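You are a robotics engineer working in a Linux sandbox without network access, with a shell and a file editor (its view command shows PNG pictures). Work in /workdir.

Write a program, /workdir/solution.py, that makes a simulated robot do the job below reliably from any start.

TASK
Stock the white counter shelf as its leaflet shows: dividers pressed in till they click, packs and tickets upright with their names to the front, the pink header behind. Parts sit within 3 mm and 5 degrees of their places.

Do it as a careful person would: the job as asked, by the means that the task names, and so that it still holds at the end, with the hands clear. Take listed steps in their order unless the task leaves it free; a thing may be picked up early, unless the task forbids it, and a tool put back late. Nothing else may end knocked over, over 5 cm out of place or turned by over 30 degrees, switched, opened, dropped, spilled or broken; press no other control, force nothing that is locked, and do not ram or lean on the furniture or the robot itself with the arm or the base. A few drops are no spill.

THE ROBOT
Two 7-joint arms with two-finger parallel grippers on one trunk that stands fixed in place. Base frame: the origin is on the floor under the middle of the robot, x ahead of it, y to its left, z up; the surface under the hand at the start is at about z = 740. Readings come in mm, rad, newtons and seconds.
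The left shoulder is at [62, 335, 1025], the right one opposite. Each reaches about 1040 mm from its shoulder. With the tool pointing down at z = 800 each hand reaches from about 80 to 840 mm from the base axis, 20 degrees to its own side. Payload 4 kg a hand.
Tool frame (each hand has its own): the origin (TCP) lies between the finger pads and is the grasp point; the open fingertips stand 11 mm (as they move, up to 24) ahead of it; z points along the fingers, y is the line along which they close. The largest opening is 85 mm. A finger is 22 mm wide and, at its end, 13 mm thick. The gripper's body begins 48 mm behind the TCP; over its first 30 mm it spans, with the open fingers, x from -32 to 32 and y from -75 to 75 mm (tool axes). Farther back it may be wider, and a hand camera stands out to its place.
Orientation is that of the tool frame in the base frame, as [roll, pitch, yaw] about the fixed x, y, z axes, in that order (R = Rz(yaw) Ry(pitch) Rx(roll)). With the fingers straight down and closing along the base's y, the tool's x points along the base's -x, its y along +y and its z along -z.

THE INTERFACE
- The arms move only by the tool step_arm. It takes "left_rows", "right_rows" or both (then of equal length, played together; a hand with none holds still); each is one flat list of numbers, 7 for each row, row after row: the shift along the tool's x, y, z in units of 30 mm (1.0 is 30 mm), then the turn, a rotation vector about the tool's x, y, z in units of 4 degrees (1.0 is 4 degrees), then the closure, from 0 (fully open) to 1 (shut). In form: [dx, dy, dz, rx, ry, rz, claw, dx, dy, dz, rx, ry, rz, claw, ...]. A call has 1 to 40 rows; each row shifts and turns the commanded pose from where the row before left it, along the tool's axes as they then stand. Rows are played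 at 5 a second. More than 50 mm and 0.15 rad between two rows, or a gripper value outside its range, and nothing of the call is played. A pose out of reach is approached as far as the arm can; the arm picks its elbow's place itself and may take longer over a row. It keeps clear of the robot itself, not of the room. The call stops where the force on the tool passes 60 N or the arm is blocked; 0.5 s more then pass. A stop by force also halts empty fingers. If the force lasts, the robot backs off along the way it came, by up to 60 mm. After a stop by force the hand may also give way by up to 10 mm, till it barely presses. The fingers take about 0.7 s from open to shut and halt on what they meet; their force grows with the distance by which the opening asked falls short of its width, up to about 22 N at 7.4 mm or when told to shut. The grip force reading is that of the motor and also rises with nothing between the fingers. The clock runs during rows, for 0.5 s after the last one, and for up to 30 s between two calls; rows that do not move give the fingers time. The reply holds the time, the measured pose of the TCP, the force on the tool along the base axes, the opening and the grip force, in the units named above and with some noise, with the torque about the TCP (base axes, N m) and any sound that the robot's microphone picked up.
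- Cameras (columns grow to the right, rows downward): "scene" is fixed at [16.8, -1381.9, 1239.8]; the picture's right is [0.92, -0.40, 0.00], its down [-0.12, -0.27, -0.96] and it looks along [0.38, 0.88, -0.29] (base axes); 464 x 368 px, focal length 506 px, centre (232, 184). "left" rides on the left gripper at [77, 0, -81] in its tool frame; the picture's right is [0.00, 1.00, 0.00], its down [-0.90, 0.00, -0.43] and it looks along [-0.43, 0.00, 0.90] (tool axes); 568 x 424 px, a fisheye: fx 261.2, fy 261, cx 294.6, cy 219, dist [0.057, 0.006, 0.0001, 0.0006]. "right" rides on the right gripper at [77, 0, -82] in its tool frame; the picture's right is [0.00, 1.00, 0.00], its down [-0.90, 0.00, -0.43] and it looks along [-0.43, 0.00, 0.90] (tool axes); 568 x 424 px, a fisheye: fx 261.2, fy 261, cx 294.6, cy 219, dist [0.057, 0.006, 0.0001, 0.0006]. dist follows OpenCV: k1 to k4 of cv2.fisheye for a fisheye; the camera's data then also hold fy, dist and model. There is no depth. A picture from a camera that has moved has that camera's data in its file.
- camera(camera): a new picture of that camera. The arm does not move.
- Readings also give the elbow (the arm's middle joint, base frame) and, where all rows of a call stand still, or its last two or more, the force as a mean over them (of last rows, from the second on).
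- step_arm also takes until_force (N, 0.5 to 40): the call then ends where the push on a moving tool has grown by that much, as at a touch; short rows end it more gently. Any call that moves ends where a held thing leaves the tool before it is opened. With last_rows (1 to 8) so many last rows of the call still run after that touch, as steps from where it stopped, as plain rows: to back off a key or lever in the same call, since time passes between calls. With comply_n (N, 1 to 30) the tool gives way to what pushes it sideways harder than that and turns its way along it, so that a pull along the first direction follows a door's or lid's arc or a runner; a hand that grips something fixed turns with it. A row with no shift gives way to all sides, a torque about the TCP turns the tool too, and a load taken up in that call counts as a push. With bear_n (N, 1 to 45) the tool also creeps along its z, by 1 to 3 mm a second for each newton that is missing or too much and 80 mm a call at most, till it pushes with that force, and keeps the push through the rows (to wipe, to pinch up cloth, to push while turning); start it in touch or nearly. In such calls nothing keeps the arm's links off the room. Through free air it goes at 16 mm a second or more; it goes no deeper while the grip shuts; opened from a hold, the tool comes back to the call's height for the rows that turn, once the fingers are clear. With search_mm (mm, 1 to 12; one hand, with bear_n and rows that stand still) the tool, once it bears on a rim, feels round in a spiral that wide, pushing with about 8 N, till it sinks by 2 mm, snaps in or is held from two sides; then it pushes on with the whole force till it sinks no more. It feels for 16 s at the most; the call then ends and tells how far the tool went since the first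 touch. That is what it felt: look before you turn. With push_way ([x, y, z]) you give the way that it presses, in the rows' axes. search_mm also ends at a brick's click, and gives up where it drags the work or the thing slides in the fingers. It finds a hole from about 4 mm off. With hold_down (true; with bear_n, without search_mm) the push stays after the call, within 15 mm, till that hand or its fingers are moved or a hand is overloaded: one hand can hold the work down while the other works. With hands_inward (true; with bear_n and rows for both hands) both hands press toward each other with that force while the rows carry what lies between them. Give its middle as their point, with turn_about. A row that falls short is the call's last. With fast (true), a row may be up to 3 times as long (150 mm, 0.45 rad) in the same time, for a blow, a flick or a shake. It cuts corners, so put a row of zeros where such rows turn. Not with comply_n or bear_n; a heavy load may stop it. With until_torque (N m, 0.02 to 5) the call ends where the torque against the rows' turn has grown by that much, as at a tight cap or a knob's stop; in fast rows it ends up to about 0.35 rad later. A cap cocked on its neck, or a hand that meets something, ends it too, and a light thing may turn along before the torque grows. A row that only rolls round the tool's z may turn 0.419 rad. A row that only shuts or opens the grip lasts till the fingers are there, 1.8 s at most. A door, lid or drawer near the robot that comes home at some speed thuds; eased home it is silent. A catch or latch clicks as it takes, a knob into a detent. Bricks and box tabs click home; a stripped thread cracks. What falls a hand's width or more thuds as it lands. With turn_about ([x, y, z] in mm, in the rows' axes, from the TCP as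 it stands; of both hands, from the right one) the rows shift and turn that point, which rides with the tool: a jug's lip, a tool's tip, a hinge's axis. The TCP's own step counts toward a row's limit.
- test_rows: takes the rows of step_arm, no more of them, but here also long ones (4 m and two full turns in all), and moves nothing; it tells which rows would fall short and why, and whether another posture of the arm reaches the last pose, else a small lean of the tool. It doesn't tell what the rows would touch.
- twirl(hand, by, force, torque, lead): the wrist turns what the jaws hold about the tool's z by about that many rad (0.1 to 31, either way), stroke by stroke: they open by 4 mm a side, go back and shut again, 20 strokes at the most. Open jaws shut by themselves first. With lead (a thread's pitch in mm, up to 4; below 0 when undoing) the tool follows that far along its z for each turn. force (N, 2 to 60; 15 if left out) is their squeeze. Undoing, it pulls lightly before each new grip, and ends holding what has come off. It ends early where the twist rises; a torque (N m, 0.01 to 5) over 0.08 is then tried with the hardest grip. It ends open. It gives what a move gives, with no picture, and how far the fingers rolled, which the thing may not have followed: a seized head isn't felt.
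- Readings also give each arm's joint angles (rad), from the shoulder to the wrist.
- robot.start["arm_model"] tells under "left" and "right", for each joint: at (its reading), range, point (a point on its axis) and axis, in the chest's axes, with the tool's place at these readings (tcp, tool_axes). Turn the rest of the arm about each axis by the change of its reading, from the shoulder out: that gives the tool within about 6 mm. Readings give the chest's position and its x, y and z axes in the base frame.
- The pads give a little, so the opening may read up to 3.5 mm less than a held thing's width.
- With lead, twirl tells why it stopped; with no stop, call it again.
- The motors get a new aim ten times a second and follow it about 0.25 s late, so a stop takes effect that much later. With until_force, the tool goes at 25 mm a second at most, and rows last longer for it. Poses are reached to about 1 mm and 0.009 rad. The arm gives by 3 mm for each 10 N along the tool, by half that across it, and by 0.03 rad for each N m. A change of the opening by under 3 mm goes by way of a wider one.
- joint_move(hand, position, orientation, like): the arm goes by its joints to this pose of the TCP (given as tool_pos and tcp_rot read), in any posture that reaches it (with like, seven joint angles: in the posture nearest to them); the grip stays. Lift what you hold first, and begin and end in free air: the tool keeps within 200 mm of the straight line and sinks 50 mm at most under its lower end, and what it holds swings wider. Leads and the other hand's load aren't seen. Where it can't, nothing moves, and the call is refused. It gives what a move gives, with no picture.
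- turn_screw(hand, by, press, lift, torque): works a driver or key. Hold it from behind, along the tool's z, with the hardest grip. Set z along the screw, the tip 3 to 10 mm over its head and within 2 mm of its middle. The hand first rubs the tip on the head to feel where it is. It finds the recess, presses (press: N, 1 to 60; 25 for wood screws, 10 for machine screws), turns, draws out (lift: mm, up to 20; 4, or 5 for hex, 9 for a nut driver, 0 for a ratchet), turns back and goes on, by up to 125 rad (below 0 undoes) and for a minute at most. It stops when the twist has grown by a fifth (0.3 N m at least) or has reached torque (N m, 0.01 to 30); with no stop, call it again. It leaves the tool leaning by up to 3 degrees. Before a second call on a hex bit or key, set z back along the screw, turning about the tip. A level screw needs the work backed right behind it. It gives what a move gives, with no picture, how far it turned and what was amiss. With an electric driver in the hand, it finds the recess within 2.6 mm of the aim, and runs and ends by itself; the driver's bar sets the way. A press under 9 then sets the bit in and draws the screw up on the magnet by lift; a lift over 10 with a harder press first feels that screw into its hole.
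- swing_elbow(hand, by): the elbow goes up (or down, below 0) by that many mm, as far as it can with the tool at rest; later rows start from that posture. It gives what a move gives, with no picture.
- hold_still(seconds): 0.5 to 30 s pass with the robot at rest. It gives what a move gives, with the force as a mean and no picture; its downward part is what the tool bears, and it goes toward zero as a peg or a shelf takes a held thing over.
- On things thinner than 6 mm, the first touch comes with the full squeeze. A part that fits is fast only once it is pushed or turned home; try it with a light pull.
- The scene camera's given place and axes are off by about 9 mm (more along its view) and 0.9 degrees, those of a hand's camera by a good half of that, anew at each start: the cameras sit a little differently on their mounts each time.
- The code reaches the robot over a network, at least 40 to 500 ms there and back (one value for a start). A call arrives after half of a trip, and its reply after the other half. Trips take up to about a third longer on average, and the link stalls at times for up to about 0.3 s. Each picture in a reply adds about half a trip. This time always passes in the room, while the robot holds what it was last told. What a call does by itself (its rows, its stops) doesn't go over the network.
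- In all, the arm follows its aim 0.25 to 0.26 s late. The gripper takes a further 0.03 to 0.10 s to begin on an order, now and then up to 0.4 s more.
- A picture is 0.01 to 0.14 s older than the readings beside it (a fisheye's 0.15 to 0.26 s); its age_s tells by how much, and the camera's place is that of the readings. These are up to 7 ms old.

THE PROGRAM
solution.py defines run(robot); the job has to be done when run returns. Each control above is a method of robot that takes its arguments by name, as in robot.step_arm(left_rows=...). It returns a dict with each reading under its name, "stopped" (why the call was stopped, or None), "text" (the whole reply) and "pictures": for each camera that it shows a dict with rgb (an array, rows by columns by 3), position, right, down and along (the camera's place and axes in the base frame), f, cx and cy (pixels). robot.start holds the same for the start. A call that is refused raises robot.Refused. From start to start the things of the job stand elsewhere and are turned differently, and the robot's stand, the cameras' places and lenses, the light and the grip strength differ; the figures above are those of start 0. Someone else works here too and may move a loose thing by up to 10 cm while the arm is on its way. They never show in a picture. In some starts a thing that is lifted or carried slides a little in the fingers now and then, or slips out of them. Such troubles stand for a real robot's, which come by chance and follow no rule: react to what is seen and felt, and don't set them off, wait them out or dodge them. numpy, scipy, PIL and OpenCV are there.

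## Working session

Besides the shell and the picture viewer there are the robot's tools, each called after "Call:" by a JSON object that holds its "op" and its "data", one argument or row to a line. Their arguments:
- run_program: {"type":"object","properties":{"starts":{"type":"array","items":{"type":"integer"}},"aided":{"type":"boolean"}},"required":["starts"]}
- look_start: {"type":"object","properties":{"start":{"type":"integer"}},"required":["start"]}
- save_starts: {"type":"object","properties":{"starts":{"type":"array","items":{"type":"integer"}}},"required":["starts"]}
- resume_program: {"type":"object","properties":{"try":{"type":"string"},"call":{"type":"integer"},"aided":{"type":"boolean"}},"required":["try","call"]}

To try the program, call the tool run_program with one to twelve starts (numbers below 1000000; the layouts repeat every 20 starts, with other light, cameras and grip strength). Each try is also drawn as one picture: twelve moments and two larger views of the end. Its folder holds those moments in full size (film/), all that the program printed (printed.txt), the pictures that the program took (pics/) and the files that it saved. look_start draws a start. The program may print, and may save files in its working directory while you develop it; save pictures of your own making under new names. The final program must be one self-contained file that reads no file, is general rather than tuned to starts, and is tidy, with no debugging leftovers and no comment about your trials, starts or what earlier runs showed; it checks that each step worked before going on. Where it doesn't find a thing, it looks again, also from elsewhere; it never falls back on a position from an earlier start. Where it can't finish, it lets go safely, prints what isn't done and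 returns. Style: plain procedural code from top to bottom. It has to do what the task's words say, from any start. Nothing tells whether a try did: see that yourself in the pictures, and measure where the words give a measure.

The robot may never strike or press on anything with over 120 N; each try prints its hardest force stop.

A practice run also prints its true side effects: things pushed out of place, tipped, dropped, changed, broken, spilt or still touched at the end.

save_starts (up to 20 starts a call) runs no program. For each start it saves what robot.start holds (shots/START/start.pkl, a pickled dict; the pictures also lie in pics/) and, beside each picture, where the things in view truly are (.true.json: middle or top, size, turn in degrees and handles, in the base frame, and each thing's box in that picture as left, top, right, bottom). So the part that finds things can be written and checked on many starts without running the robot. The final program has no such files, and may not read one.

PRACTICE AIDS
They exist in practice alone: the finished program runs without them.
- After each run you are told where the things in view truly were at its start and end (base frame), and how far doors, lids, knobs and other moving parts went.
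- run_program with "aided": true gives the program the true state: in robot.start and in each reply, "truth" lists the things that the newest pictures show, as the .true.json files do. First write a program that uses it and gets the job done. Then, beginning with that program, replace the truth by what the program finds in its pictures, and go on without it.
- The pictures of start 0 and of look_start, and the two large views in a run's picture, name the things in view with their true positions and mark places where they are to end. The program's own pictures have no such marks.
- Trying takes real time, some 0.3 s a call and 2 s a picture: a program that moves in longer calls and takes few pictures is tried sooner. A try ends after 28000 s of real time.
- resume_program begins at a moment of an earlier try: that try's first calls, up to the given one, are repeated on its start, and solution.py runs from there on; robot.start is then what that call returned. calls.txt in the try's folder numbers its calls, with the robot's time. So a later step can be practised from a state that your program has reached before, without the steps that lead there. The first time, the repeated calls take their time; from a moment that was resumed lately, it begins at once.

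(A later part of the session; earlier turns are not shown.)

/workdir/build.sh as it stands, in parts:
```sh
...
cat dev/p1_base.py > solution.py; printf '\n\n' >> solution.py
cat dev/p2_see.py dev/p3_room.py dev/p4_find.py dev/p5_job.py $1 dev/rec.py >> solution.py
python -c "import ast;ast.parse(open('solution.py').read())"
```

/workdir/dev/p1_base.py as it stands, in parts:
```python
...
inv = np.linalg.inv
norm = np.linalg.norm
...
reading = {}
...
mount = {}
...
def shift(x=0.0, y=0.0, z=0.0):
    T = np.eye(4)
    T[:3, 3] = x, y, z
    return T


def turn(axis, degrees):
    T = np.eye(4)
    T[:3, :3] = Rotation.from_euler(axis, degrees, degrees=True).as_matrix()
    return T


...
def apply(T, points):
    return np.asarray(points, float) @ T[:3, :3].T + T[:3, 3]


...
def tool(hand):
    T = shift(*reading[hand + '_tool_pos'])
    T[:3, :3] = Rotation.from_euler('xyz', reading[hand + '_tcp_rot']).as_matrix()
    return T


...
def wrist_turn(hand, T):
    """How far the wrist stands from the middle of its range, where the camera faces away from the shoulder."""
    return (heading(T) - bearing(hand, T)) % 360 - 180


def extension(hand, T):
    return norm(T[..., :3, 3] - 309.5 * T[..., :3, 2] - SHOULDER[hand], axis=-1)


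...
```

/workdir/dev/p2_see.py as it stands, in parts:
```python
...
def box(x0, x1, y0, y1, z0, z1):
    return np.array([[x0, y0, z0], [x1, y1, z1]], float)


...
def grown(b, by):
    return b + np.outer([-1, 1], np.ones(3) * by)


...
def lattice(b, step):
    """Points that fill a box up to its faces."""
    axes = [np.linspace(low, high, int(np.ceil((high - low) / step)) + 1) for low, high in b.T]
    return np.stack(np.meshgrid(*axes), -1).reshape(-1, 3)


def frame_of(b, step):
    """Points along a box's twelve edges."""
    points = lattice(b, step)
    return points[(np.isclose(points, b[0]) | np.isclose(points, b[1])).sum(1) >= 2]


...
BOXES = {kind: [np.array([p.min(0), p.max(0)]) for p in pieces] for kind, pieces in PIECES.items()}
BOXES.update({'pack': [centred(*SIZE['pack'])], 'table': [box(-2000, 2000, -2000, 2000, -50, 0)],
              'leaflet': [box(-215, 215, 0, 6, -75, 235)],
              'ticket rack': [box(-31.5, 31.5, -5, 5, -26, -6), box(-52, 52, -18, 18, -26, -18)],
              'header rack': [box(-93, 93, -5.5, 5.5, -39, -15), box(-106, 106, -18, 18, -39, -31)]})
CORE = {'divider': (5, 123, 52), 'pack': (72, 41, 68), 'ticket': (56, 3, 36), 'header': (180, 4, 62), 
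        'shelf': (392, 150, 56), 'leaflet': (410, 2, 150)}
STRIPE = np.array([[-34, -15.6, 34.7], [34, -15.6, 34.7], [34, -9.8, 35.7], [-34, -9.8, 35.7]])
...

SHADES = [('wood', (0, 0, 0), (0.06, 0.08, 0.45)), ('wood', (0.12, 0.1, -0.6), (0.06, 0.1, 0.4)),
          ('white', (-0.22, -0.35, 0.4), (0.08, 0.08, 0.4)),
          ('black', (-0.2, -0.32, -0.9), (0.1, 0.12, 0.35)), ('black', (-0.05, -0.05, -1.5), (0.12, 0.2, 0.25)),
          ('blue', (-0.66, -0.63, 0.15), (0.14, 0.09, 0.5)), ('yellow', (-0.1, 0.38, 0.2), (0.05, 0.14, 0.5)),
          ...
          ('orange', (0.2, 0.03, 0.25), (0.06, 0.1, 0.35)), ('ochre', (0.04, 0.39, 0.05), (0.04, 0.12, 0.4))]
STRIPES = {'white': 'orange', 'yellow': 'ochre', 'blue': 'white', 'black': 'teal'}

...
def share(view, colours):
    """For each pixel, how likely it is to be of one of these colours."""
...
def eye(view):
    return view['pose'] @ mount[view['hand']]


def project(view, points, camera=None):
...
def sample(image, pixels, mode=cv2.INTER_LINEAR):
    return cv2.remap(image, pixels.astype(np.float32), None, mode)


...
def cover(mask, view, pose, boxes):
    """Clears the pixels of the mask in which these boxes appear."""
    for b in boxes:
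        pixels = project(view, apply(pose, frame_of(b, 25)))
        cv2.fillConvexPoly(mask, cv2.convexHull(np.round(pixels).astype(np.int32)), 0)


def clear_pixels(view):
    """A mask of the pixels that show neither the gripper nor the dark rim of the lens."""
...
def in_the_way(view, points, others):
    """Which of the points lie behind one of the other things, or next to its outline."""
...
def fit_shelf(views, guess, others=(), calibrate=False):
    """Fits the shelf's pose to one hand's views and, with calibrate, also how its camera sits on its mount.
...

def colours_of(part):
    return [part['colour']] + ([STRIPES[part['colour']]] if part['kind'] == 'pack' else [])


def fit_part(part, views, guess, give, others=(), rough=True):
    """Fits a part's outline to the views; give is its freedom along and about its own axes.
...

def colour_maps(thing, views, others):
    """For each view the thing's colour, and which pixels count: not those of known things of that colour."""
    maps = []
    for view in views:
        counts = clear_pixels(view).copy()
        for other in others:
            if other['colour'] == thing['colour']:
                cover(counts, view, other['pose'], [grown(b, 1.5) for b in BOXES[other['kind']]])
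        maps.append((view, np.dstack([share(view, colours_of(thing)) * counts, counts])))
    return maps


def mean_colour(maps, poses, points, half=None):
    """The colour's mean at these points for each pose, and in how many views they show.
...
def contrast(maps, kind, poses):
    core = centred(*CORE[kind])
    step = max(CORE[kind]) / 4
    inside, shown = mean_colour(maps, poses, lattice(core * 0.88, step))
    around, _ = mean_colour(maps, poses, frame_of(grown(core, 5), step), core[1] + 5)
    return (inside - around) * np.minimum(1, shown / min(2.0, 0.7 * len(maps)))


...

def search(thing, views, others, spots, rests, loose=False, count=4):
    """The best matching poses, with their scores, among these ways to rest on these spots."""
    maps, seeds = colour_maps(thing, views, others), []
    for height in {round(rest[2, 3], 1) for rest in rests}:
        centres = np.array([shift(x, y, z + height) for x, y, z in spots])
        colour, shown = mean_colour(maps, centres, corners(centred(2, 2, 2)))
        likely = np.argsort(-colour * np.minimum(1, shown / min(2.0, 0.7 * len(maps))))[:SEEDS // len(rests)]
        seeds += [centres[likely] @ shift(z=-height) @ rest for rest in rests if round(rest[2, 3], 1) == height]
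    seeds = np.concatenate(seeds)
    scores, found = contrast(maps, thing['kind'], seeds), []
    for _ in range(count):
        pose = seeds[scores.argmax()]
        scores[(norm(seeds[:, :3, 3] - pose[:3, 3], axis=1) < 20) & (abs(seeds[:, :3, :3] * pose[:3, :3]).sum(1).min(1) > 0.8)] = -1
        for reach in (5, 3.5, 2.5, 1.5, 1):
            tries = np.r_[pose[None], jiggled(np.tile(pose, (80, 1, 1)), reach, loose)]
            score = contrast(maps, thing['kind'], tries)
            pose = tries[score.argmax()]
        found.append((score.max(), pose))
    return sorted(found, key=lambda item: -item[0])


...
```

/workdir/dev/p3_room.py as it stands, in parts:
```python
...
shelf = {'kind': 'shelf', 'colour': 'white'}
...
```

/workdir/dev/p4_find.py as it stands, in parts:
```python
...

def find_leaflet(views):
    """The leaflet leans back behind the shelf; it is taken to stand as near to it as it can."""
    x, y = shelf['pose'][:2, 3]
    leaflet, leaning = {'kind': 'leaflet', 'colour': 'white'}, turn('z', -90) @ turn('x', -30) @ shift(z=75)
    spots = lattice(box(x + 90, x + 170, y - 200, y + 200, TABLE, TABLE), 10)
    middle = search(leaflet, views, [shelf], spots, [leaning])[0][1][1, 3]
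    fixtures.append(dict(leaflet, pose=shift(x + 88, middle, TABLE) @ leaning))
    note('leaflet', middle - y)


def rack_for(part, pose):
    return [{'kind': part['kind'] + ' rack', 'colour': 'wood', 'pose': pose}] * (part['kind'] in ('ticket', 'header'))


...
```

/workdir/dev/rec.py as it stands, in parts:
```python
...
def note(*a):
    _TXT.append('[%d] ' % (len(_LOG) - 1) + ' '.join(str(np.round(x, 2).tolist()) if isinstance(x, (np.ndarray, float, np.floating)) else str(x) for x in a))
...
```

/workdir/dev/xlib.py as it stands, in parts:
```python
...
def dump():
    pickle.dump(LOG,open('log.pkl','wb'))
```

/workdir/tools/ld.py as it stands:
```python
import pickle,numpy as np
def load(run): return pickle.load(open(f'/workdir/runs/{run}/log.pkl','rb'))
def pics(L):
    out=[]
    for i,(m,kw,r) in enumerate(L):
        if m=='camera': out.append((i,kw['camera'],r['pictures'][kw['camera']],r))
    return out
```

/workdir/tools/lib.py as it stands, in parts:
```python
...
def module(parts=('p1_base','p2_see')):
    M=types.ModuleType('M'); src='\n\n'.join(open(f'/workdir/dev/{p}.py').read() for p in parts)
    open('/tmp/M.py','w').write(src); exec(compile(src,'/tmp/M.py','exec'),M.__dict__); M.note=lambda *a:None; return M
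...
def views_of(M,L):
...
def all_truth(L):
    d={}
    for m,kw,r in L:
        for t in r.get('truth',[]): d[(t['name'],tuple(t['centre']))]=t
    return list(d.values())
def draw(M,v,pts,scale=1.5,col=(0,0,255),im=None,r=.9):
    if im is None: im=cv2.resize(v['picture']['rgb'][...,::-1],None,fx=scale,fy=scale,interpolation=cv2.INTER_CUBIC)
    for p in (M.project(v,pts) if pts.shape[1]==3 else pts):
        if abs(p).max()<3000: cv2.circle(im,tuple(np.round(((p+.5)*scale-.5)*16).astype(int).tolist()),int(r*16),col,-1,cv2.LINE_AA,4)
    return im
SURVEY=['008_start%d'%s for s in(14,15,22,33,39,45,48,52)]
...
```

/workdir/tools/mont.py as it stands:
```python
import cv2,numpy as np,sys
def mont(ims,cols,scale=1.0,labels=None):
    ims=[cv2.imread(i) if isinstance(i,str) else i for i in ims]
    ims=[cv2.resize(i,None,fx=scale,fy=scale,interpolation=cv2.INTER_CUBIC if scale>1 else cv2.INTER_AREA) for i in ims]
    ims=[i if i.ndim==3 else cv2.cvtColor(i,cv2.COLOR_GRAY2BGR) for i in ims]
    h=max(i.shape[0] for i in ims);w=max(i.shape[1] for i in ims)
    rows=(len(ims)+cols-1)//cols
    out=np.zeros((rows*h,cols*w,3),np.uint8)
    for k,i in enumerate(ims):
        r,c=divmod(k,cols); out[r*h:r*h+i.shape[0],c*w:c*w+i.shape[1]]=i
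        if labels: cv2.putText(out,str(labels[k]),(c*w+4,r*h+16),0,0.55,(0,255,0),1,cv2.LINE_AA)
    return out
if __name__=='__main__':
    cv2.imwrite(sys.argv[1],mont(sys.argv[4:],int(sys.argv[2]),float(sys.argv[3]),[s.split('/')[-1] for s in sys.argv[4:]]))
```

View /workdir/view/a.png

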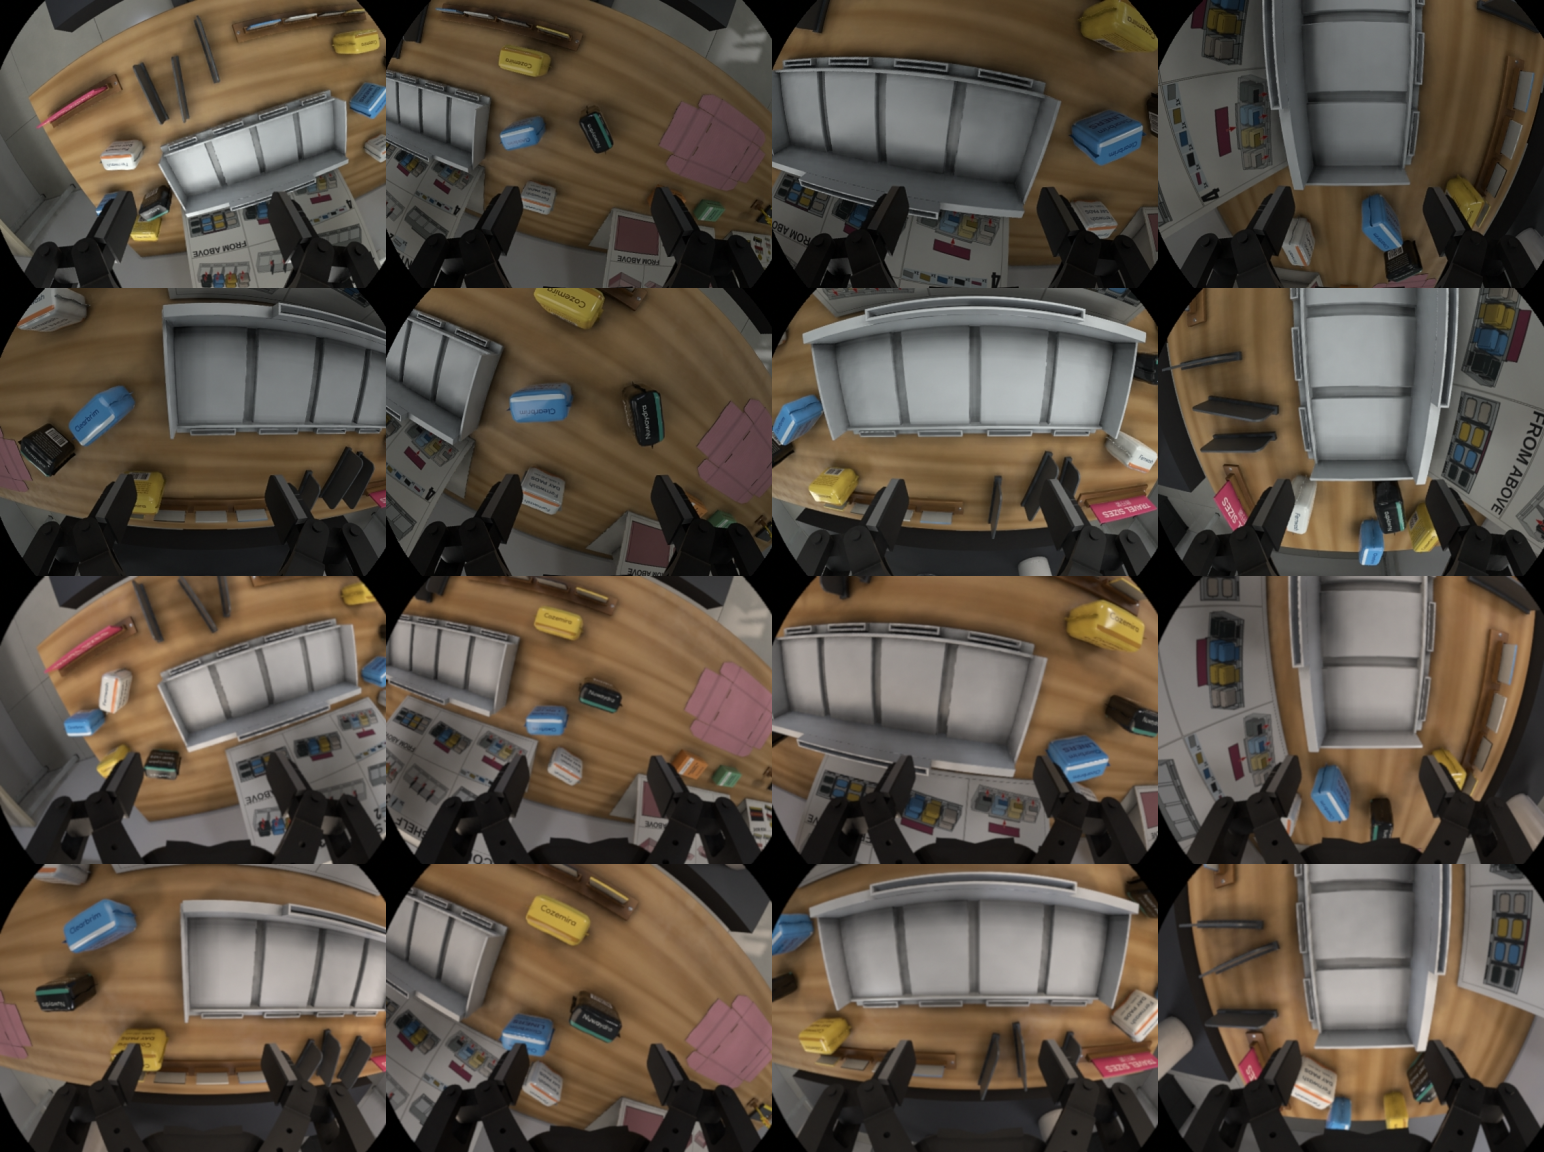

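```bash
cd /workdir && cat tools/t8.py | head -50; cat tools/t9.py | head -60
```

```text
from t6 import *
acc={}
for run in SURVEY:
    L=load(run);V=views_of(M,L);S,mt=pickle.load(open(f'/workdir/runs/{run}/cal.pkl','rb'));M.mount.update(mt)
    P=[p for p in map(tpart,all_truth(L)) if p]
    for p in P:
        others=[(S,M.SHELF_BOXES)]+[(q['pose'],M.BOXES[q['kind']]) for q in P if q is not p]
        for v in V:
            o=M.apply(M.inv(p['pose']),M.eye(v)[:3,3])
            if np.linalg.norm(o)>300: continue
            sets={}
            if p['kind']=='pack' and o[2]/np.linalg.norm(o)>.6:
                sets={'stripe':M.lattice(M.box(-28,28,-12.7,-12.7,35.4,35.4),4),'top':M.lattice(M.box(-28,28,-5,-5,35.7,35.7),4)}
            if p['kind']=='ticket' and abs(o[1])/np.linalg.norm(o)>.35:
                sets={'front' if o[1]<0 else 'back':M.lattice(M.box(-22,22,0,0,2,14),4)}
            if p['kind']=='divider' and abs(o[0])/np.linalg.norm(o)>.25:
                sets={'side':M.lattice(M.box(0,0,-45,45,-10,15),8)}
            if p['kind']=='header' and abs(o[1])/np.linalg.norm(o)>.25:
                sets={'side':M.lattice(M.box(-80,80,0,0,-5,25),8)}
            for k,pts in sets.items():
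                W=M.apply(p['pose'],pts);px=M.project(v,W[None])
                if M.sample(M.clear_pixels(v),px,0).all() and not M.in_the_way(v,W,others).any():
                    acc.setdefault((p['kind'],p['colour'],k),[]).append(np.median(M.sample(v['tone'],px)[0],0))
for k,a in sorted(acc.items()): print(k,len(a),*[np.percentile(np.array(a)[:,j],[5,50,95]).round(2) for j in range(3)])
from t6 import *
import time
def spots(c,dx,dy,step): return M.lattice(M.box(c[0]-dx,c[0]+dx,c[1]-dy,c[1]+dy,740,740),step)
for run in SURVEY[:int(sys.argv[1])]:
    L=load(run);V=views_of(M,L);S,mt=pickle.load(open(f'/workdir/runs/{run}/cal.pkl','rb'))
    t0=time.time()
    sh=dict(kind='shelf',colour='white')
    f=M.search(sh,V[:2],[],spots((550,-130),200,300,12),[M.turn('z',a)@M.shift(z=28) for a in range(-130,-49,10)])
    print(run,'shelf',[(round(s,2),(M.inv(S)@T)[:2,3].round(),round(M.heading(M.inv(S)@T),1)) for s,T in f[:3]],round(time.time()-t0,1))
    M.mount.update(mt)
    P=[p for p in map(tpart,all_truth(L)) if p]
    known=[dict(sh,pose=S)]
    for kind,colour,side in [('pack',c,s) for s in(1,-1) for c in M.LANES]+[('divider','black',0)]*3+[('header','pink',0)]:
        t0=time.time()
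        p=dict(kind=kind,colour=colour)
        vs=[V[i] for i in {1:(1,10,11,12),-1:(0,13,14,18),0:(1,2,8,9)}[side]]
        sp=spots(S[:2,3]+[0,-330*side],240,170,7) if side else spots(S[:2,3]+[-190,-100],110,350,6)
        z=M.SIZE[kind][2]/2+8*(kind=='header')
        f=M.search(p,vs,known,sp,[M.turn('z',a)@M.shift(z=z) for a in range(0,180,12)])
        T=f[0][1];m=0
        if kind=='pack': T,m=M.stripe_to_front(p,vs,T,[np.eye(4),M.turn('z',180)])
        T0=T
        T,q=M.fit_part(p,vs,T,[10,10,0,0,0,.2],known)
        c=[x for x in P if x['kind']==kind and x['colour']==colour]
        D=min([M.inv(x['pose'])@T for x in c],key=lambda D:np.linalg.norm(D[:3,3]))
        print('  ',kind,colour,[round(s,2) for s,_ in f],'flip',round(m,2),'fitmove',np.round(M.apart(T0,T),1),'q',round(q,2),D[:2,3].round(1),round(M.heading(D),1),round(time.time()-t0,1))
        known.append(dict(p,pose=T))
```

```bash
cd /workdir && cat >> tools/lib.py <<'E'
ALL=('p1_base','p2_see','p3_room','p4_find','p5_job')
def tpart(M,t):
    n=t['name'];k=[k for k in('pack','divider','ticket','header') if k in n]
    if not k: return None
    k=k[0];c=n.split()[0] if k!='divider' else 'black'
    z=t['centre'][2]-(.25 if k=='pack' else 0)
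    return dict(kind=k,colour=c,pose=M.shift(t['centre'][0],t['centre'][1],z)@M.turn('z',t['yaw']),place=None,hand=None)
def scene(M,run,upto=64):
    """survey views, calibrated; the shelf pose; true parts"""
    L=load(run)
    if run.startswith('008'): upto=len(L)
    V=views_of(M,L[:upto]); f=f'/workdir/runs/{run}/cal.pkl'
    if not os.path.exists(f):
        t=[t for t in L[0][2]['truth'] if 'shelf' in t['name']][0]
        S=M.shift(*t['centre'][:2],740)@M.turn('z',t['yaw'])@M.shift(y=2)
        for h,n in(('left',3),('right',5)):
            vs=[v for v in V[2:] if v['hand']==h][:n]
            for _ in range(2): S,q=M.fit_shelf(vs,S,calibrate=True)
        pickle.dump((S,dict(M.mount)),open(f,'wb'))
    S,mt=pickle.load(open(f,'rb'));M.mount.update(mt)
    for v in V: v.pop('clear',None)
    P=[p for p in (tpart(M,t) for t in all_truth(L[:upto])) if p]
    return V,S,P
RUNS=SURVEY+['014_start%d'%s for s in(7,6,3,1)]
E
cat > tools/t8.py <<'E'
from lib import *
M=module();acc={}
for run in RUNS:
    V,S,P=scene(M,run)
    sh=dict(kind='shelf',pose=S)
    for p in P:
        others=[sh]+[q for q in P if q is not p]
        for v in V:
            o=M.apply(M.inv(p['pose']),M.eye(v)[:3,3]);d=np.linalg.norm(o)
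            if d>320: continue
            sets={}
            if p['kind']=='pack' and p['colour'] in('white','black'):
                if o[2]/d>.6: sets['top']=M.lattice(M.box(-28,28,-5,15,35.7,35.7),4)
                if abs(o[1])/d>.35: sets['side']=M.lattice(M.box(-28,28,22*np.sign(o[1]),22*np.sign(o[1]),-25,25),6)
            if p['kind']=='ticket' and abs(o[1])/d>.3:
                sets={'front' if o[1]<0 else 'back':M.lattice(M.box(-24,24,0,0,2,15),3)}
                if p['colour']=='white': sets['rack']=M.lattice(M.box(-24,24,5*np.sign(o[1]),5*np.sign(o[1]),-16,-8),4)
            if p['kind']=='divider' and abs(o[0])/d>.25:
                sets={'side':M.lattice(M.box(0,0,-45,45,-10,15),8)}
            for k,pts in sets.items():
                W=M.apply(p['pose'],pts);px=M.project(v,W[None])
                if M.sample(M.clear_pixels(v),px,0).all() and not M.in_the_way(v,W,others).any():
                    acc.setdefault((p['kind'],p['colour'] if k!='back' else '',k),[]).append(np.median(M.sample(v['tone'],px)[0],0))
for k,a in sorted(acc.items()): print(k,len(a),*[np.percentile(np.array(a)[:,j],[2,25,50,75,98]).round(2) for j in range(3)])
E
cd tools && time python t8.py
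```

```text
('divider', 'black', 'side') 60 [-0.22 -0.18 -0.16 -0.14 -0.11] [-0.36 -0.32 -0.28 -0.26 -0.23] [-1.1  -0.94 -0.82 -0.65 -0.38]
('pack', 'black', 'side') 26 [-0.11 -0.08 -0.06 -0.04 -0.02] [-0.21 -0.14 -0.1  -0.07  0.02] [-1.16 -0.94 -0.8  -0.63 -0.45]
('pack', 'black', 'top') 74 [-0.29 -0.27 -0.26 -0.25 -0.21] [-0.4  -0.37 -0.36 -0.35 -0.31] [-1.25 -0.99 -0.85 -0.48  0.39]
('pack', 'white', 'side') 29 [-0.21 -0.19 -0.18 -0.09  0.01] [-0.34 -0.32 -0.3  -0.27 -0.2 ] [-0.22 -0.08  0.13  0.18  0.31]
('pack', 'white', 'top') 81 [-0.25 -0.24 -0.23 -0.23 -0.22] [-0.42 -0.36 -0.34 -0.34 -0.33] [0.24 0.51 0.67 0.73 1.01]
('ticket', '', 'back') 46 [-0.21 -0.2  -0.19 -0.18 -0.09] [-0.34 -0.33 -0.31 -0.28 -0.2 ] [-0.09  0.12  0.22  0.41  0.66]
('ticket', 'black', 'front') 12 [-0.15 -0.14 -0.11 -0.08 -0.06] [-0.26 -0.24 -0.22 -0.2  -0.14] [-1.39 -1.15 -1.02 -0.96 -0.87]
('ticket', 'blue', 'front') 9 [-0.68 -0.62 -0.59 -0.55 -0.5 ] [-0.68 -0.67 -0.65 -0.63 -0.6 ] [-0.76 -0.5  -0.39 -0.29 -0.26]
('ticket', 'white', 'front') 12 [-0.23 -0.22 -0.21 -0.19 -0.16] [-0.35 -0.34 -0.33 -0.31 -0.29] [-0.4  -0.17 -0.06  0.01  0.09]
('ticket', 'white', 'rack') 32 [0.07 0.1  0.11 0.12 0.18] [0.04 0.1  0.12 0.16 0.23] [-1.43 -1.01 -0.81 -0.57 -0.22]
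('ticket', 'yellow', 'front') 10 [-0.08 -0.07 -0.06 -0.05 -0.03] [0.38 0.4  0.42 0.44 0.48] [-0.56 -0.26 -0.1  -0.09 -0.07]
real	0m22.521s
user	0m21.426s
sys	0m1.125s
```

```bash
cd /workdir && python - <<'E'
def sub(f,a,b,n=1):
    s=open(f).read(); assert a in s,(f,a); open(f,'w').write(s.replace(a,b,n))
p='dev/p2_see.py'
sub(p,"""SHADES = [('wood', (0, 0, 0), (0.06, 0.08, 0.45)), ('wood', (0.12, 0.1, -0.6), (0.06, 0.1, 0.4)),
          ('white', (-0.22, -0.35, 0.4), (0.08, 0.08, 0.4)),
          ('black', (-0.2, -0.32, -0.9), (0.1, 0.12, 0.35)), ('black', (-0.05, -0.05, -1.5), (0.12, 0.2, 0.25)),""",
"""SHADES = [('wood', (0, 0, 0), (0.06, 0.08, 0.45)), ('wood', (0.12, 0.12, -0.8), (0.06, 0.1, 0.45)),
          ('white', (-0.22, -0.35, 0.55), (0.08, 0.08, 0.35)), ('white', (-0.2, -0.32, -0.02), (0.08, 0.08, 0.22)),
          ('black', (-0.2, -0.32, -0.88), (0.1, 0.1, 0.32)), ('black', (-0.07, -0.12, -1.25), (0.08, 0.11, 0.33)),""")
sub(p,'''def colour_maps(thing, views, others):
    """For each view the thing's colour, and which pixels count: not those of known things of that colour."""
    maps = []
    for view in views:
        counts = clear_pixels(view).copy()
        for other in others:
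            if other['colour'] == thing['colour']:
                cover(counts, view, other['pose'], [grown(b, 1.5) for b in BOXES[other['kind']]])
        maps.append((view, np.dstack([share(view, colours_of(thing)) * counts, counts])))
    return maps
''','''def colour_maps(colours, views, others):
    """For each view where these colours are, and which pixels count: not those of known things of such colour."""
    maps = []
    for view in views:
        counts = clear_pixels(view).copy()
        for other in others:
            if other['colour'] in colours:
                cover(counts, view, other['pose'], [grown(b, 1.5) for b in BOXES[other['kind']]])
        maps.append((view, np.dstack([share(view, colours) * counts, counts])))
    return maps
''')
sub(p,'''def search(thing, views, others, spots, rests, loose=False, count=4):
    """The best matching poses, with their scores, among these ways to rest on these spots."""
    maps, seeds = colour_maps(thing, views, others), []
''','''def search(kind, maps, spots, rests, loose=False, count=4):
    """The best matching poses, with their scores, among these ways to rest on these spots."""
    seeds = []
''')
sub(p,"contrast(maps, thing['kind'], seeds)","contrast(maps, kind, seeds)")
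sub(p,"contrast(maps, thing['kind'], tries)","contrast(maps, kind, tries)")
sub(p,"'leaflet': [box(-215, 215, 0, 6, -75, 235)],","'leaflet': [box(-210, 210, -3, 6, z, z + 39) for z in range(0, 310, 39)],")
sub(p,"'header': (180, 4, 62), \n        'shelf': (392, 150, 56), 'leaflet': (410, 2, 150)}","'header': (180, 4, 62),\n        'shelf': (392, 150, 56)}")
sub(p,"STRIPES = {","GREYS = ['white', 'black']\nSTRIPES = {")
sub(p,'''def colours_of(part):
    return [part['colour']] + ([STRIPES[part['colour']]] if part['kind'] == 'pack' else [])
''','''def colours_of(part):
    """A pack's own colour and that of its stripe; a ticket's back is white, and in the shade white looks dark."""
    more = {'pack': [STRIPES.get(part['colour'])], 'ticket': GREYS if part['colour'] in GREYS else ['white']}
    return [part['colour']] + more.get(part['kind'], [])
''')
p='dev/p4_find.py'
s=open(p).read()
a=s.index('def find_leaflet'); b=s.index('def rack_for')
s=s[:a]+'''def find_leaflet(views):
    """The leaflet leans back behind the shelf; its lower part shows as grey between wood."""
    spots = lattice(box(85, 175, -200, 200, 0, 0), 5) + shelf['pose'][:3, 3]
    poses = np.array([shift(*spot) for spot in spots]) @ turn('z', -90) @ turn('x', -30)
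    maps = colour_maps(GREYS, views, [shelf])
    inside, outside = [box(160, 202, 0, 0, 5, 60), box(-200, 200, 0, 0, 3, 15)], [box(208, 250, 0, 0, 5, 60), box(-200, 200, 0, 0, -15, -3)]
    scores = sum(sign * (mean_colour(maps, poses, lattice(b, 8) * [side, 1, 1])[0] - 0.5)
                 for sign, boxes in ((1, inside), (-1, outside)) for b in boxes for side in (-1, 1))
    note('leaflet', poses[scores.argmax()][:2, 3] - shelf['pose'][:2, 3], scores.max())
    return {'kind': 'leaflet', 'colour': 'white', 'pose': poses[scores.argmax()]}


'''+s[b:]
open(p,'w').write(s)
E
cat > tools/t10.py <<'E'
from lib import *
M=module(ALL);M.note=print;ims=[]
for run in RUNS:
    V,S,P=scene(M,run);M.shelf['pose']=S
    vs=V[:2]+[v for v in V[2:] if v['hand']=='left'][:3]
    if run.startswith('014'): M.find_leaflet(V[:2]); M.find_leaflet(V)
    lf=M.find_leaflet(vs)
    pts=M.apply(lf['pose'],M.frame_of(M.box(-205,205,0,0,0,300),8))
    for v in V[:2]: ims.append(draw(M,v,pts,scale=1,r=1.3)[150:,60:520])
cv2.imwrite('/workdir/view/a.png',mont(ims,4,.8))
E
cd tools && time python t10.py
```

```text
leaflet [100.  35.] 2.7998869907978214
leaflet [125.  10.] 2.694140558907504
leaflet [130.  -5.] 3.001929613320877
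leaflet [105.  25.] 2.5432682471047885
leaflet [ 130. -125.] 2.922528963184627
leaflet [120.  20.] 2.3720012515822932
leaflet [120.  -5.] 2.982325850476663
leaflet [95. 35.] 2.5462854329177036
leaflet [135.  75.] 3.0962978573746756
leaflet [135.  80.] 3.019823255615993
leaflet [135.  75.] 3.144253041695062
leaflet [100.  50.] 3.3949139393285632
leaflet [110.  45.] 2.5869931097686405
leaflet [105.  50.] 2.894996797539721
leaflet [ 90. -15.] 3.210929707639734
leaflet [95. -5.] 2.7813293169500066
leaflet [ 90. -15.] 3.2641299984411405
leaflet [125.  25.] 3.2322260971972874
leaflet [130.  30.] 2.428141325023044
leaflet [130.  30.] 2.975471589210139
real	1m5.993s
user	1m6.778s
sys	0m1.668s
```

View /workdir/view/a.png

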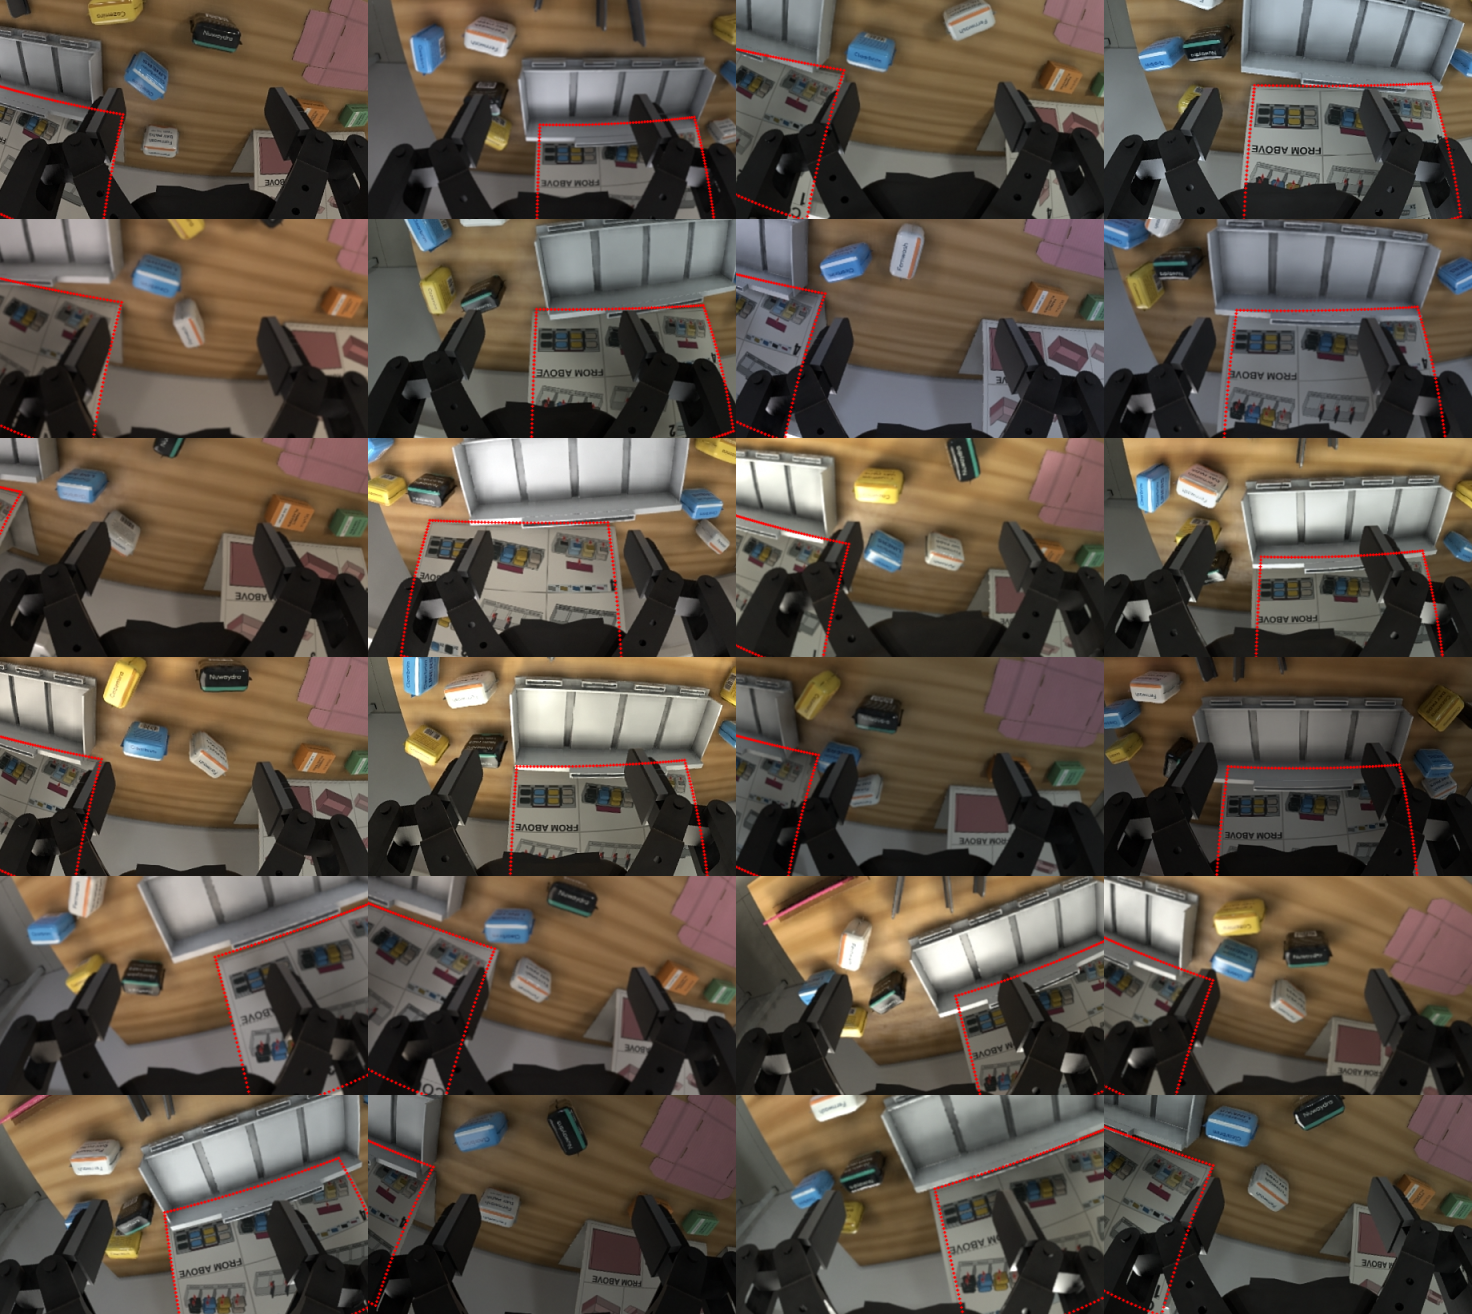

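```bash
cd /workdir/tools && cat > /tmp/a.py <<'E'
from lib import *
import glob
M=module(ALL);D=[]
for d in sorted(glob.glob('/workdir/runs/01[14]*')):
    L=load(os.path.basename(d))
    for m,kw,r in L:
        if 'right_tool_pos' in r:
            M.reading.update(r)
            for h in M.HANDS:
                T=M.tool(h);D.append([M.extension(h,T),M.wrist_turn(h,T),*r[h+'_joint angles'],h=='right'])
D=np.unique(np.array(D).round(2),axis=0)
print(D[:6]);print(D[-4:]);o=np.argsort(D[:,1]);print(D[o[:4]],D[o[-4:]])
E
PYTHONPATH=. python /tmp/a.py; grep -hE "ticket|header" ../runs/014_start[136]/notes.txt | grep -E "mouth|home|inspect|hover" | cut -c1-150 | head -70
```

```text
[847] hover blue ticket [-1.29, 0.32, 0.0] 4.11 0.69 T[-0.3, 0.1, 0.0] y-4 t0
[849] hover blue ticket [0.65, -0.74, 0.0] -4.31 1.0 T[-1.0, 0.8, 0.0] y-0 t0
[851] hover blue ticket [-0.43, 0.29, 0.0] -0.24 1.0 T[-0.6, 0.5, 0.0] y0 t0
[865] mouth blue ticket 0 0 11.4 [-0.1, -0.44, 11.41] T[-0.2, -0.3, 11.0] y-0 t0
[874] mouth blue ticket 0 1 11.3 [-0.89, 0.47, 11.31] T[-1.2, 0.7, 11.0] y-0 t0
[883] mouth blue ticket 1.2 0 10.5 [0.32, 0.97, 10.53] T[0.8, 1.7, 10.0] y-0 t1
[892] mouth blue ticket -1.2 0 11.5 [-1.25, 0.28, 11.49] T[-1.2, 0.7, 11.0] y-0 t0
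[901] mouth blue ticket 0 -1 0.33 [-0.2, 0.04, 0.32] T[-0.2, 1.7, 0.0] y-0 t4
[902] home blue ticket 0.33 ['', '', ''] T[-0.2, 1.7, 0.0] y-0 t4
[908] inspect blue ticket [0.77, 1.81, 0.97] [-0.89, 0.11, 0.35] [0.96, 0.64, 0.96, 0.66] TRUE T[-0.2, 2.7, 0.0] y-0 t0
[911] hover white ticket [-1.06, -0.1, 0.0] 0.19 1.0 T[-0.3, 0.5, 0.0] y-0 t0
[931] mouth white ticket 0 0 1.71 [0.38, -0.45, 1.72] T[0.8, -2.8, 0.0] y-0 t5
[932] home white ticket 2.01 ['', '', '', ''] T[0.8, -2.8, 0.0] y-0 t5
[938] inspect white ticket [1.1, -5.62, 0.43] [-2.52, 0.05, 0.15] [0.68, 0.8, 0.15, 0.71] TRUE T[-2.2, -24.8, -28.0] y-0 t90
[941] hover white ticket [-0.0, 0.0, 0.0] 0.0 0.0 T[-3.4, -17.9, -29.2] y-0 t90
[953] hover white ticket [0.0, 0.0, 0.0] 0.0 0.0 T[-72.8, -116.0, -25.0] y0 t90
[965] hover black ticket [0.0, 0.0, 0.0] -0.0 0.0 T[-1.1, 1.0, 0.0] y0 t0
[977] hover yellow ticket [-0.05, -0.25, 0.0] -0.06 1.0 T[-1.1, 0.5, 0.0] y0 t0
[992] mouth yellow ticket 0 0 0.1 [-0.05, 1.34, 0.09] T[-0.2, 2.0, 0.0] y-0 t0
[993] home yellow ticket 0.1 ['', '', ''] T[-0.2, 2.0, 0.0] y-0 t0
[999] inspect yellow ticket [0.73, 1.66, 0.73] [-0.37, 0.11, 0.44] [0.98, 0.65, 0.98, 0.7] TRUE T[-0.2, 2.0, 0.0] y-0 t0
[765] hover blue ticket [0.0, 0.0, 0.0] -0.0 0.0 T[2.6, 3.2, 0.0] y-0 t0
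[777] hover blue ticket [0.27, 0.28, 0.0] -0.14 0.89 T[0.7, -0.4, 0.0] y-0 t0
[790] mouth blue ticket 0 0 11.1 [-0.16, 0.24, 11.1] T[0.1, -0.3, 11.0] y-0 t0
[795] mouth blue ticket 0 1 0.0 [-0.13, 1.61, 0.01] T[0.1, 0.7, 0.0] y-0 t0
[796] home blue ticket 0.0 ['', '', ''] T[0.1, 0.7, 0.0] y-0 t0
[803] inspect blue ticket [0.09, 0.61, 0.47] [0.12, 0.08, 0.1] [0.92, 0.9, 0.92, 0.49] TRUE T[0.1, 0.7, 0.0] y-0 t0
[807] hover white ticket [-0.45, -0.01, 0.0] 0.06 1.0 T[-0.4, 0.5, 0.0] y-0 t0
[820] mouth white ticket 0 0 0.01 [0.08, 0.27, 0.01] T[0.1, 0.3, 0.0] y-0 t1
[821] home white ticket 0.01 ['', '', ''] T[0.1, 0.3, 0.0] y-0 t1
[828] inspect white ticket [0.5, -0.41, -1.78] [1.41, -0.3, -0.19] [0.88, 0.83, 0.89, 0.58] TRUE T[0.1, 0.3, 0.0] y-0 t0
[832] hover black ticket [0.45, 0.45, 0.0] -0.46 1.0 T[-1.5, 0.3, 0.0] y0 t0
[844] mouth black ticket 0 0 11.5 [-0.65, -0.48, 11.5] T[-0.9, -0.1, 11.0] y-0 t0
[853] mouth black ticket 0 1 0.7 [0.24, 1.54, 0.69] T[0.1, 1.9, 0.0] y-0 t0
[854] home black ticket 0.6 ['', '', ''] T[0.1, 1.9, 0.0] y-0 t0
[861] inspect black ticket [1.04, 0.62, -1.9] [1.07, -0.15, -0.44] [0.88, 0.86, 0.89, 0.6] TRUE T[0.1, 1.9, 0.0] y-0 t0
[865] hover black ticket [0.0, -0.0, 0.0] 0.0 0.0 T[-0.9, 1.3, 1.9] y0 t0
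[877] hover yellow ticket [0.43, 0.49, 0.0] 0.16 1.0 T[-1.3, 0.2, 0.0] y0 t0
[889] mouth yellow ticket 0 0 -0.1 [-0.8, 0.53, -0.11] T[-0.9, 0.5, 0.0] y-0 t0
[890] home yellow ticket -0.1 ['', '', ''] T[-0.9, 0.5, 0.0] y-0 t0
[897] inspect yellow ticket [-0.05, -0.08, 0.7] [-0.6, -0.15, -0.04] [0.96, 0.82, 0.96, 0.62] TRUE T[-0.9, 0.5, 0.0] y-0 t0
[901] hover pink header [0.09, -0.48, 0.0] 0.08 0.99 T[-0.5, 0.4, 0.0] y-0 t0
[916] mouth pink header 0 0 -0.2 [-0.06, 0.17, -0.2] T[-0.2, 0.6, 0.0] y-0 t0
[917] home pink header -0.2 ['', '', ''] T[-0.2, 0.6, 0.0] y-0 t0
[924] inspect pink header [-0.2, 0.33, 0.36] [0.7, -0.06, 0.13] [0.9, 0.8, 0.86, 0.61] TRUE T[-0.2, 0.6, 0.0] y-0 t0
[744] hover blue ticket [3.0, 4.02, 0.0] -5.28 0.61 T[-1.6, -1.6, 0.0] y4 t0
[746] hover blue ticket [-0.56, -1.37, 0.0] 4.76 1.0 T[-1.1, -0.1, 0.0] y-0 t0
[748] hover blue ticket [-0.31, 0.11, 0.0] -0.27 1.0 T[-0.8, -0.3, 0.0] y-0 t0
[762] mouth blue ticket 0 0 0.18 [-0.35, -0.55, 0.18] T[-0.9, 0.3, 0.0] y0 t3
[763] home blue ticket 0.18 ['', '', ''] T[-0.9, 0.3, 0.0] y0 t3
[769] inspect blue ticket [-0.44, 1.47, 0.19] [0.25, 0.02, -0.15] [0.94, 0.94, 0.95, 0.59] TRUE T[-0.9, 1.3, 0.0] y0 t0
[772] hover black ticket [0.02, 2.99, 0.0] 0.22 1.0 T[-75.7, 0.1, 0.0] y-0 t0
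[790] mouth black ticket 0 0 11.65 [-0.16, 1.59, 11.65] T[-371.8, -143.7, -3.0] y-2 t0
[798] mouth black ticket 0 1 11.53 [-0.19, 1.77, 11.53] T[-371.8, -143.7, -3.0] y-2 t0
[803] mouth black ticket 1.2 0 11.26 [2.48, 0.14, 11.26] T[-371.8, -143.7, -3.0] y-2 t0
[808] mouth black ticket -1.2 0 8.3 [-0.8, -0.04, 8.28] T[-371.8, -143.7, -3.0] y-2 t0
[809] home black ticket 8.3 ['', '', ''] T[-371.8, -143.7, -3.0] y-2 t0
[818] mouth black ticket 0 -1 8.75 [0.39, 0.12, 8.74] T[-371.8, -143.7, -3.0] y-2 t0
[819] home black ticket 8.75 ['', '', ''] T[-371.8, -143.7, -3.0] y-2 t0
[825] mouth black ticket 0 2.2 -2.65 [-0.76, 2.74, -2.64] T[-371.8, -143.7, -3.0] y-2 t0
[826] home black ticket -2.65 ['', '', ''] T[-371.8, -143.7, -3.0] y-2 t0
[832] inspect black ticket [-0.42, -0.01, 0.56] [-0.1, 0.05, -0.17] [0.91, 0.91, 0.92, 0.65] TRUE T[-371.8, -143.7, -3.0] y-2 t0
[835] hover yellow ticket [0.08, 0.01, 0.0] 0.66 1.0 T[-0.9, -0.1, 0.0] y-0 t0
[854] mouth yellow ticket 0 0 10.89 [-0.35, -0.23, 10.89] T[0.0, -0.5, 11.0] y0 t0
[864] mouth yellow ticket 0 1 11.07 [0.25, -0.03, 11.06] T[0.0, -0.5, 11.0] y-1 t1
[869] mouth yellow ticket 1.2 0 11.27 [0.84, -0.15, 11.26] T[1.0, -0.6, 11.0] y-1 t1
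[878] mouth yellow ticket -1.2 0 11.17 [-0.66, -0.2, 11.16] T[-1.0, -0.5, 11.0] y-1 t1
[883] mouth yellow ticket 0 -1 10.62 [-0.43, -0.96, 10.62] T[-1.0, -0.5, 11.0] y-1 t0
[893] mouth yellow ticket 0 2.2 0.69 [-0.4, 3.12, 0.68] T[-0.9, 2.5, 0.0] y0 t3
[894] home yellow ticket 0.69 ['', '', '', ''] T[-0.9, 1.5, 0.0] y0 t3Traceback (most recent call last):
  File "/tmp/a.py", line 1, in <module>
    from lib import *
  File "/workdir/tools/lib.py", line 4, in <module>
    from mont import mont
  File "/workdir/tools/mont.py", line 1, in <module>
    import cv2,numpy as np,sys
ModuleNotFoundError: No module named 'cv2'
```

```bash
cd /workdir/tools && cp /tmp/a.py a_.py && python a_.py; for s in 8 10; do echo; grep -E "PICK|>>" ../runs/011_start$s/notes.txt | grep -v "changed by as much" | cut -c1-110; done; for s in 0 1 2 3 4 5 6 7 9 11; do echo -n "$s: "; grep -cE "PICK" ../runs/011_start$s/notes.txt; done | tr '\n' ' '
```

```text
[[247.09  65.54   0.63   1.48   2.43   2.53  -0.83   2.04  -3.05   1.  ]
 [247.17  63.34   0.54   1.49   2.37   2.53  -0.83   2.04  -3.06   1.  ]
 [247.2   65.88   0.63   1.5    2.42   2.53  -0.84   2.05  -3.06   1.  ]
 [247.26  63.97   0.59   1.46   2.42   2.53  -0.83   2.04  -3.07   1.  ]
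 [247.42  63.3    0.54   1.49   2.37   2.53  -0.84   2.04  -3.06   1.  ]
 [247.48  65.89   0.63   1.5    2.42   2.53  -0.84   2.05  -3.06   1.  ]]
[[723.23  43.19   0.77   1.22  -0.7    0.39   0.65   1.62   0.62   1.  ]
 [734.12 102.3    0.21   1.26  -0.37   0.04   0.36   1.85   1.79   1.  ]
 [734.14 102.37   0.2    1.25  -0.37   0.05   0.36   1.84   1.78   1.  ]
 [737.06  61.81   0.81   1.26  -0.52   0.02   0.52   1.86   1.08   1.  ]]
[[ 528.92 -175.07    0.52    0.46    0.95    1.57   -0.39    1.31   -2.67    1.  ]
 [ 551.74 -171.49   -0.46    0.35   -0.85    1.44    0.26    1.47    2.76    0.  ]
 [ 531.66 -167.25   -0.52    0.65   -1.28    1.52    0.62    1.44    2.36    0.  ]
 [ 559.55 -164.86    0.35    0.5     1.02    1.44   -0.43    1.43   -2.47    1.  ]] [[532.29 169.26  -0.57   0.57  -1.25   1.52   0.55   1.44   2.45   1.  ]
 [531.77 169.29  -0.57   0.57  -1.25   1.52   0.55   1.44   2.45   1.  ]
 [532.2  169.29  -0.58   0.57  -1.25   1.52   0.55   1.44   2.45   1.  ]
 [554.89 170.    -0.62   0.6   -1.39   1.42   0.59   1.6    2.42   1.  ]]

[5] PICK lane divider 48.0 3.3
[6]    >> stopped in row 8 (right hand): the held thing left the tool; the commanded pose is now the measured 
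[10] PICK lane divider 48.0 3.3
[11]    >> None ['heard: thud']
[12]    >> stopped in row 1 (right hand): the held thing left the tool; the commanded pose is now the measured
[16] PICK white travel pack 78.0 43.4
[28] PICK yellow travel pack 66.0 43.0
[29]    >> stopped in row 10 (right hand): the held thing left the tool; the commanded pose is now the measure
[33] PICK blue travel pack 78.0 24.6
[45] PICK black travel pack 66.0 43.6
[57] PICK white lane ticket 36.0 56.2
[69] PICK blue lane ticket 36.0 56.0
[81] PICK pink header board 56.0 4.1

[5] PICK lane divider 48.0 3.2
[6]    >> stopped in row 8 (right hand): the held thing left the tool; the commanded pose is now the measured 
[10] PICK lane divider 48.0 2.9
[15]    >> None ['heard: thud']
[22] PICK white travel pack 78.0 43.6
[34] PICK yellow travel pack 66.0 42.9
[46] PICK blue travel pack 78.0 43.6
[58] PICK black travel pack 66.0 43.4
[70] PICK white lane ticket 36.0 55.8
[82] PICK blue lane ticket 36.0 56.0
[94] PICK pink header board 56.0 4.1
0: 9 1: 9 2: 9 3: 9 4: 9 5: 9 6: 9 7: 9 9: 9 11: 9 
```

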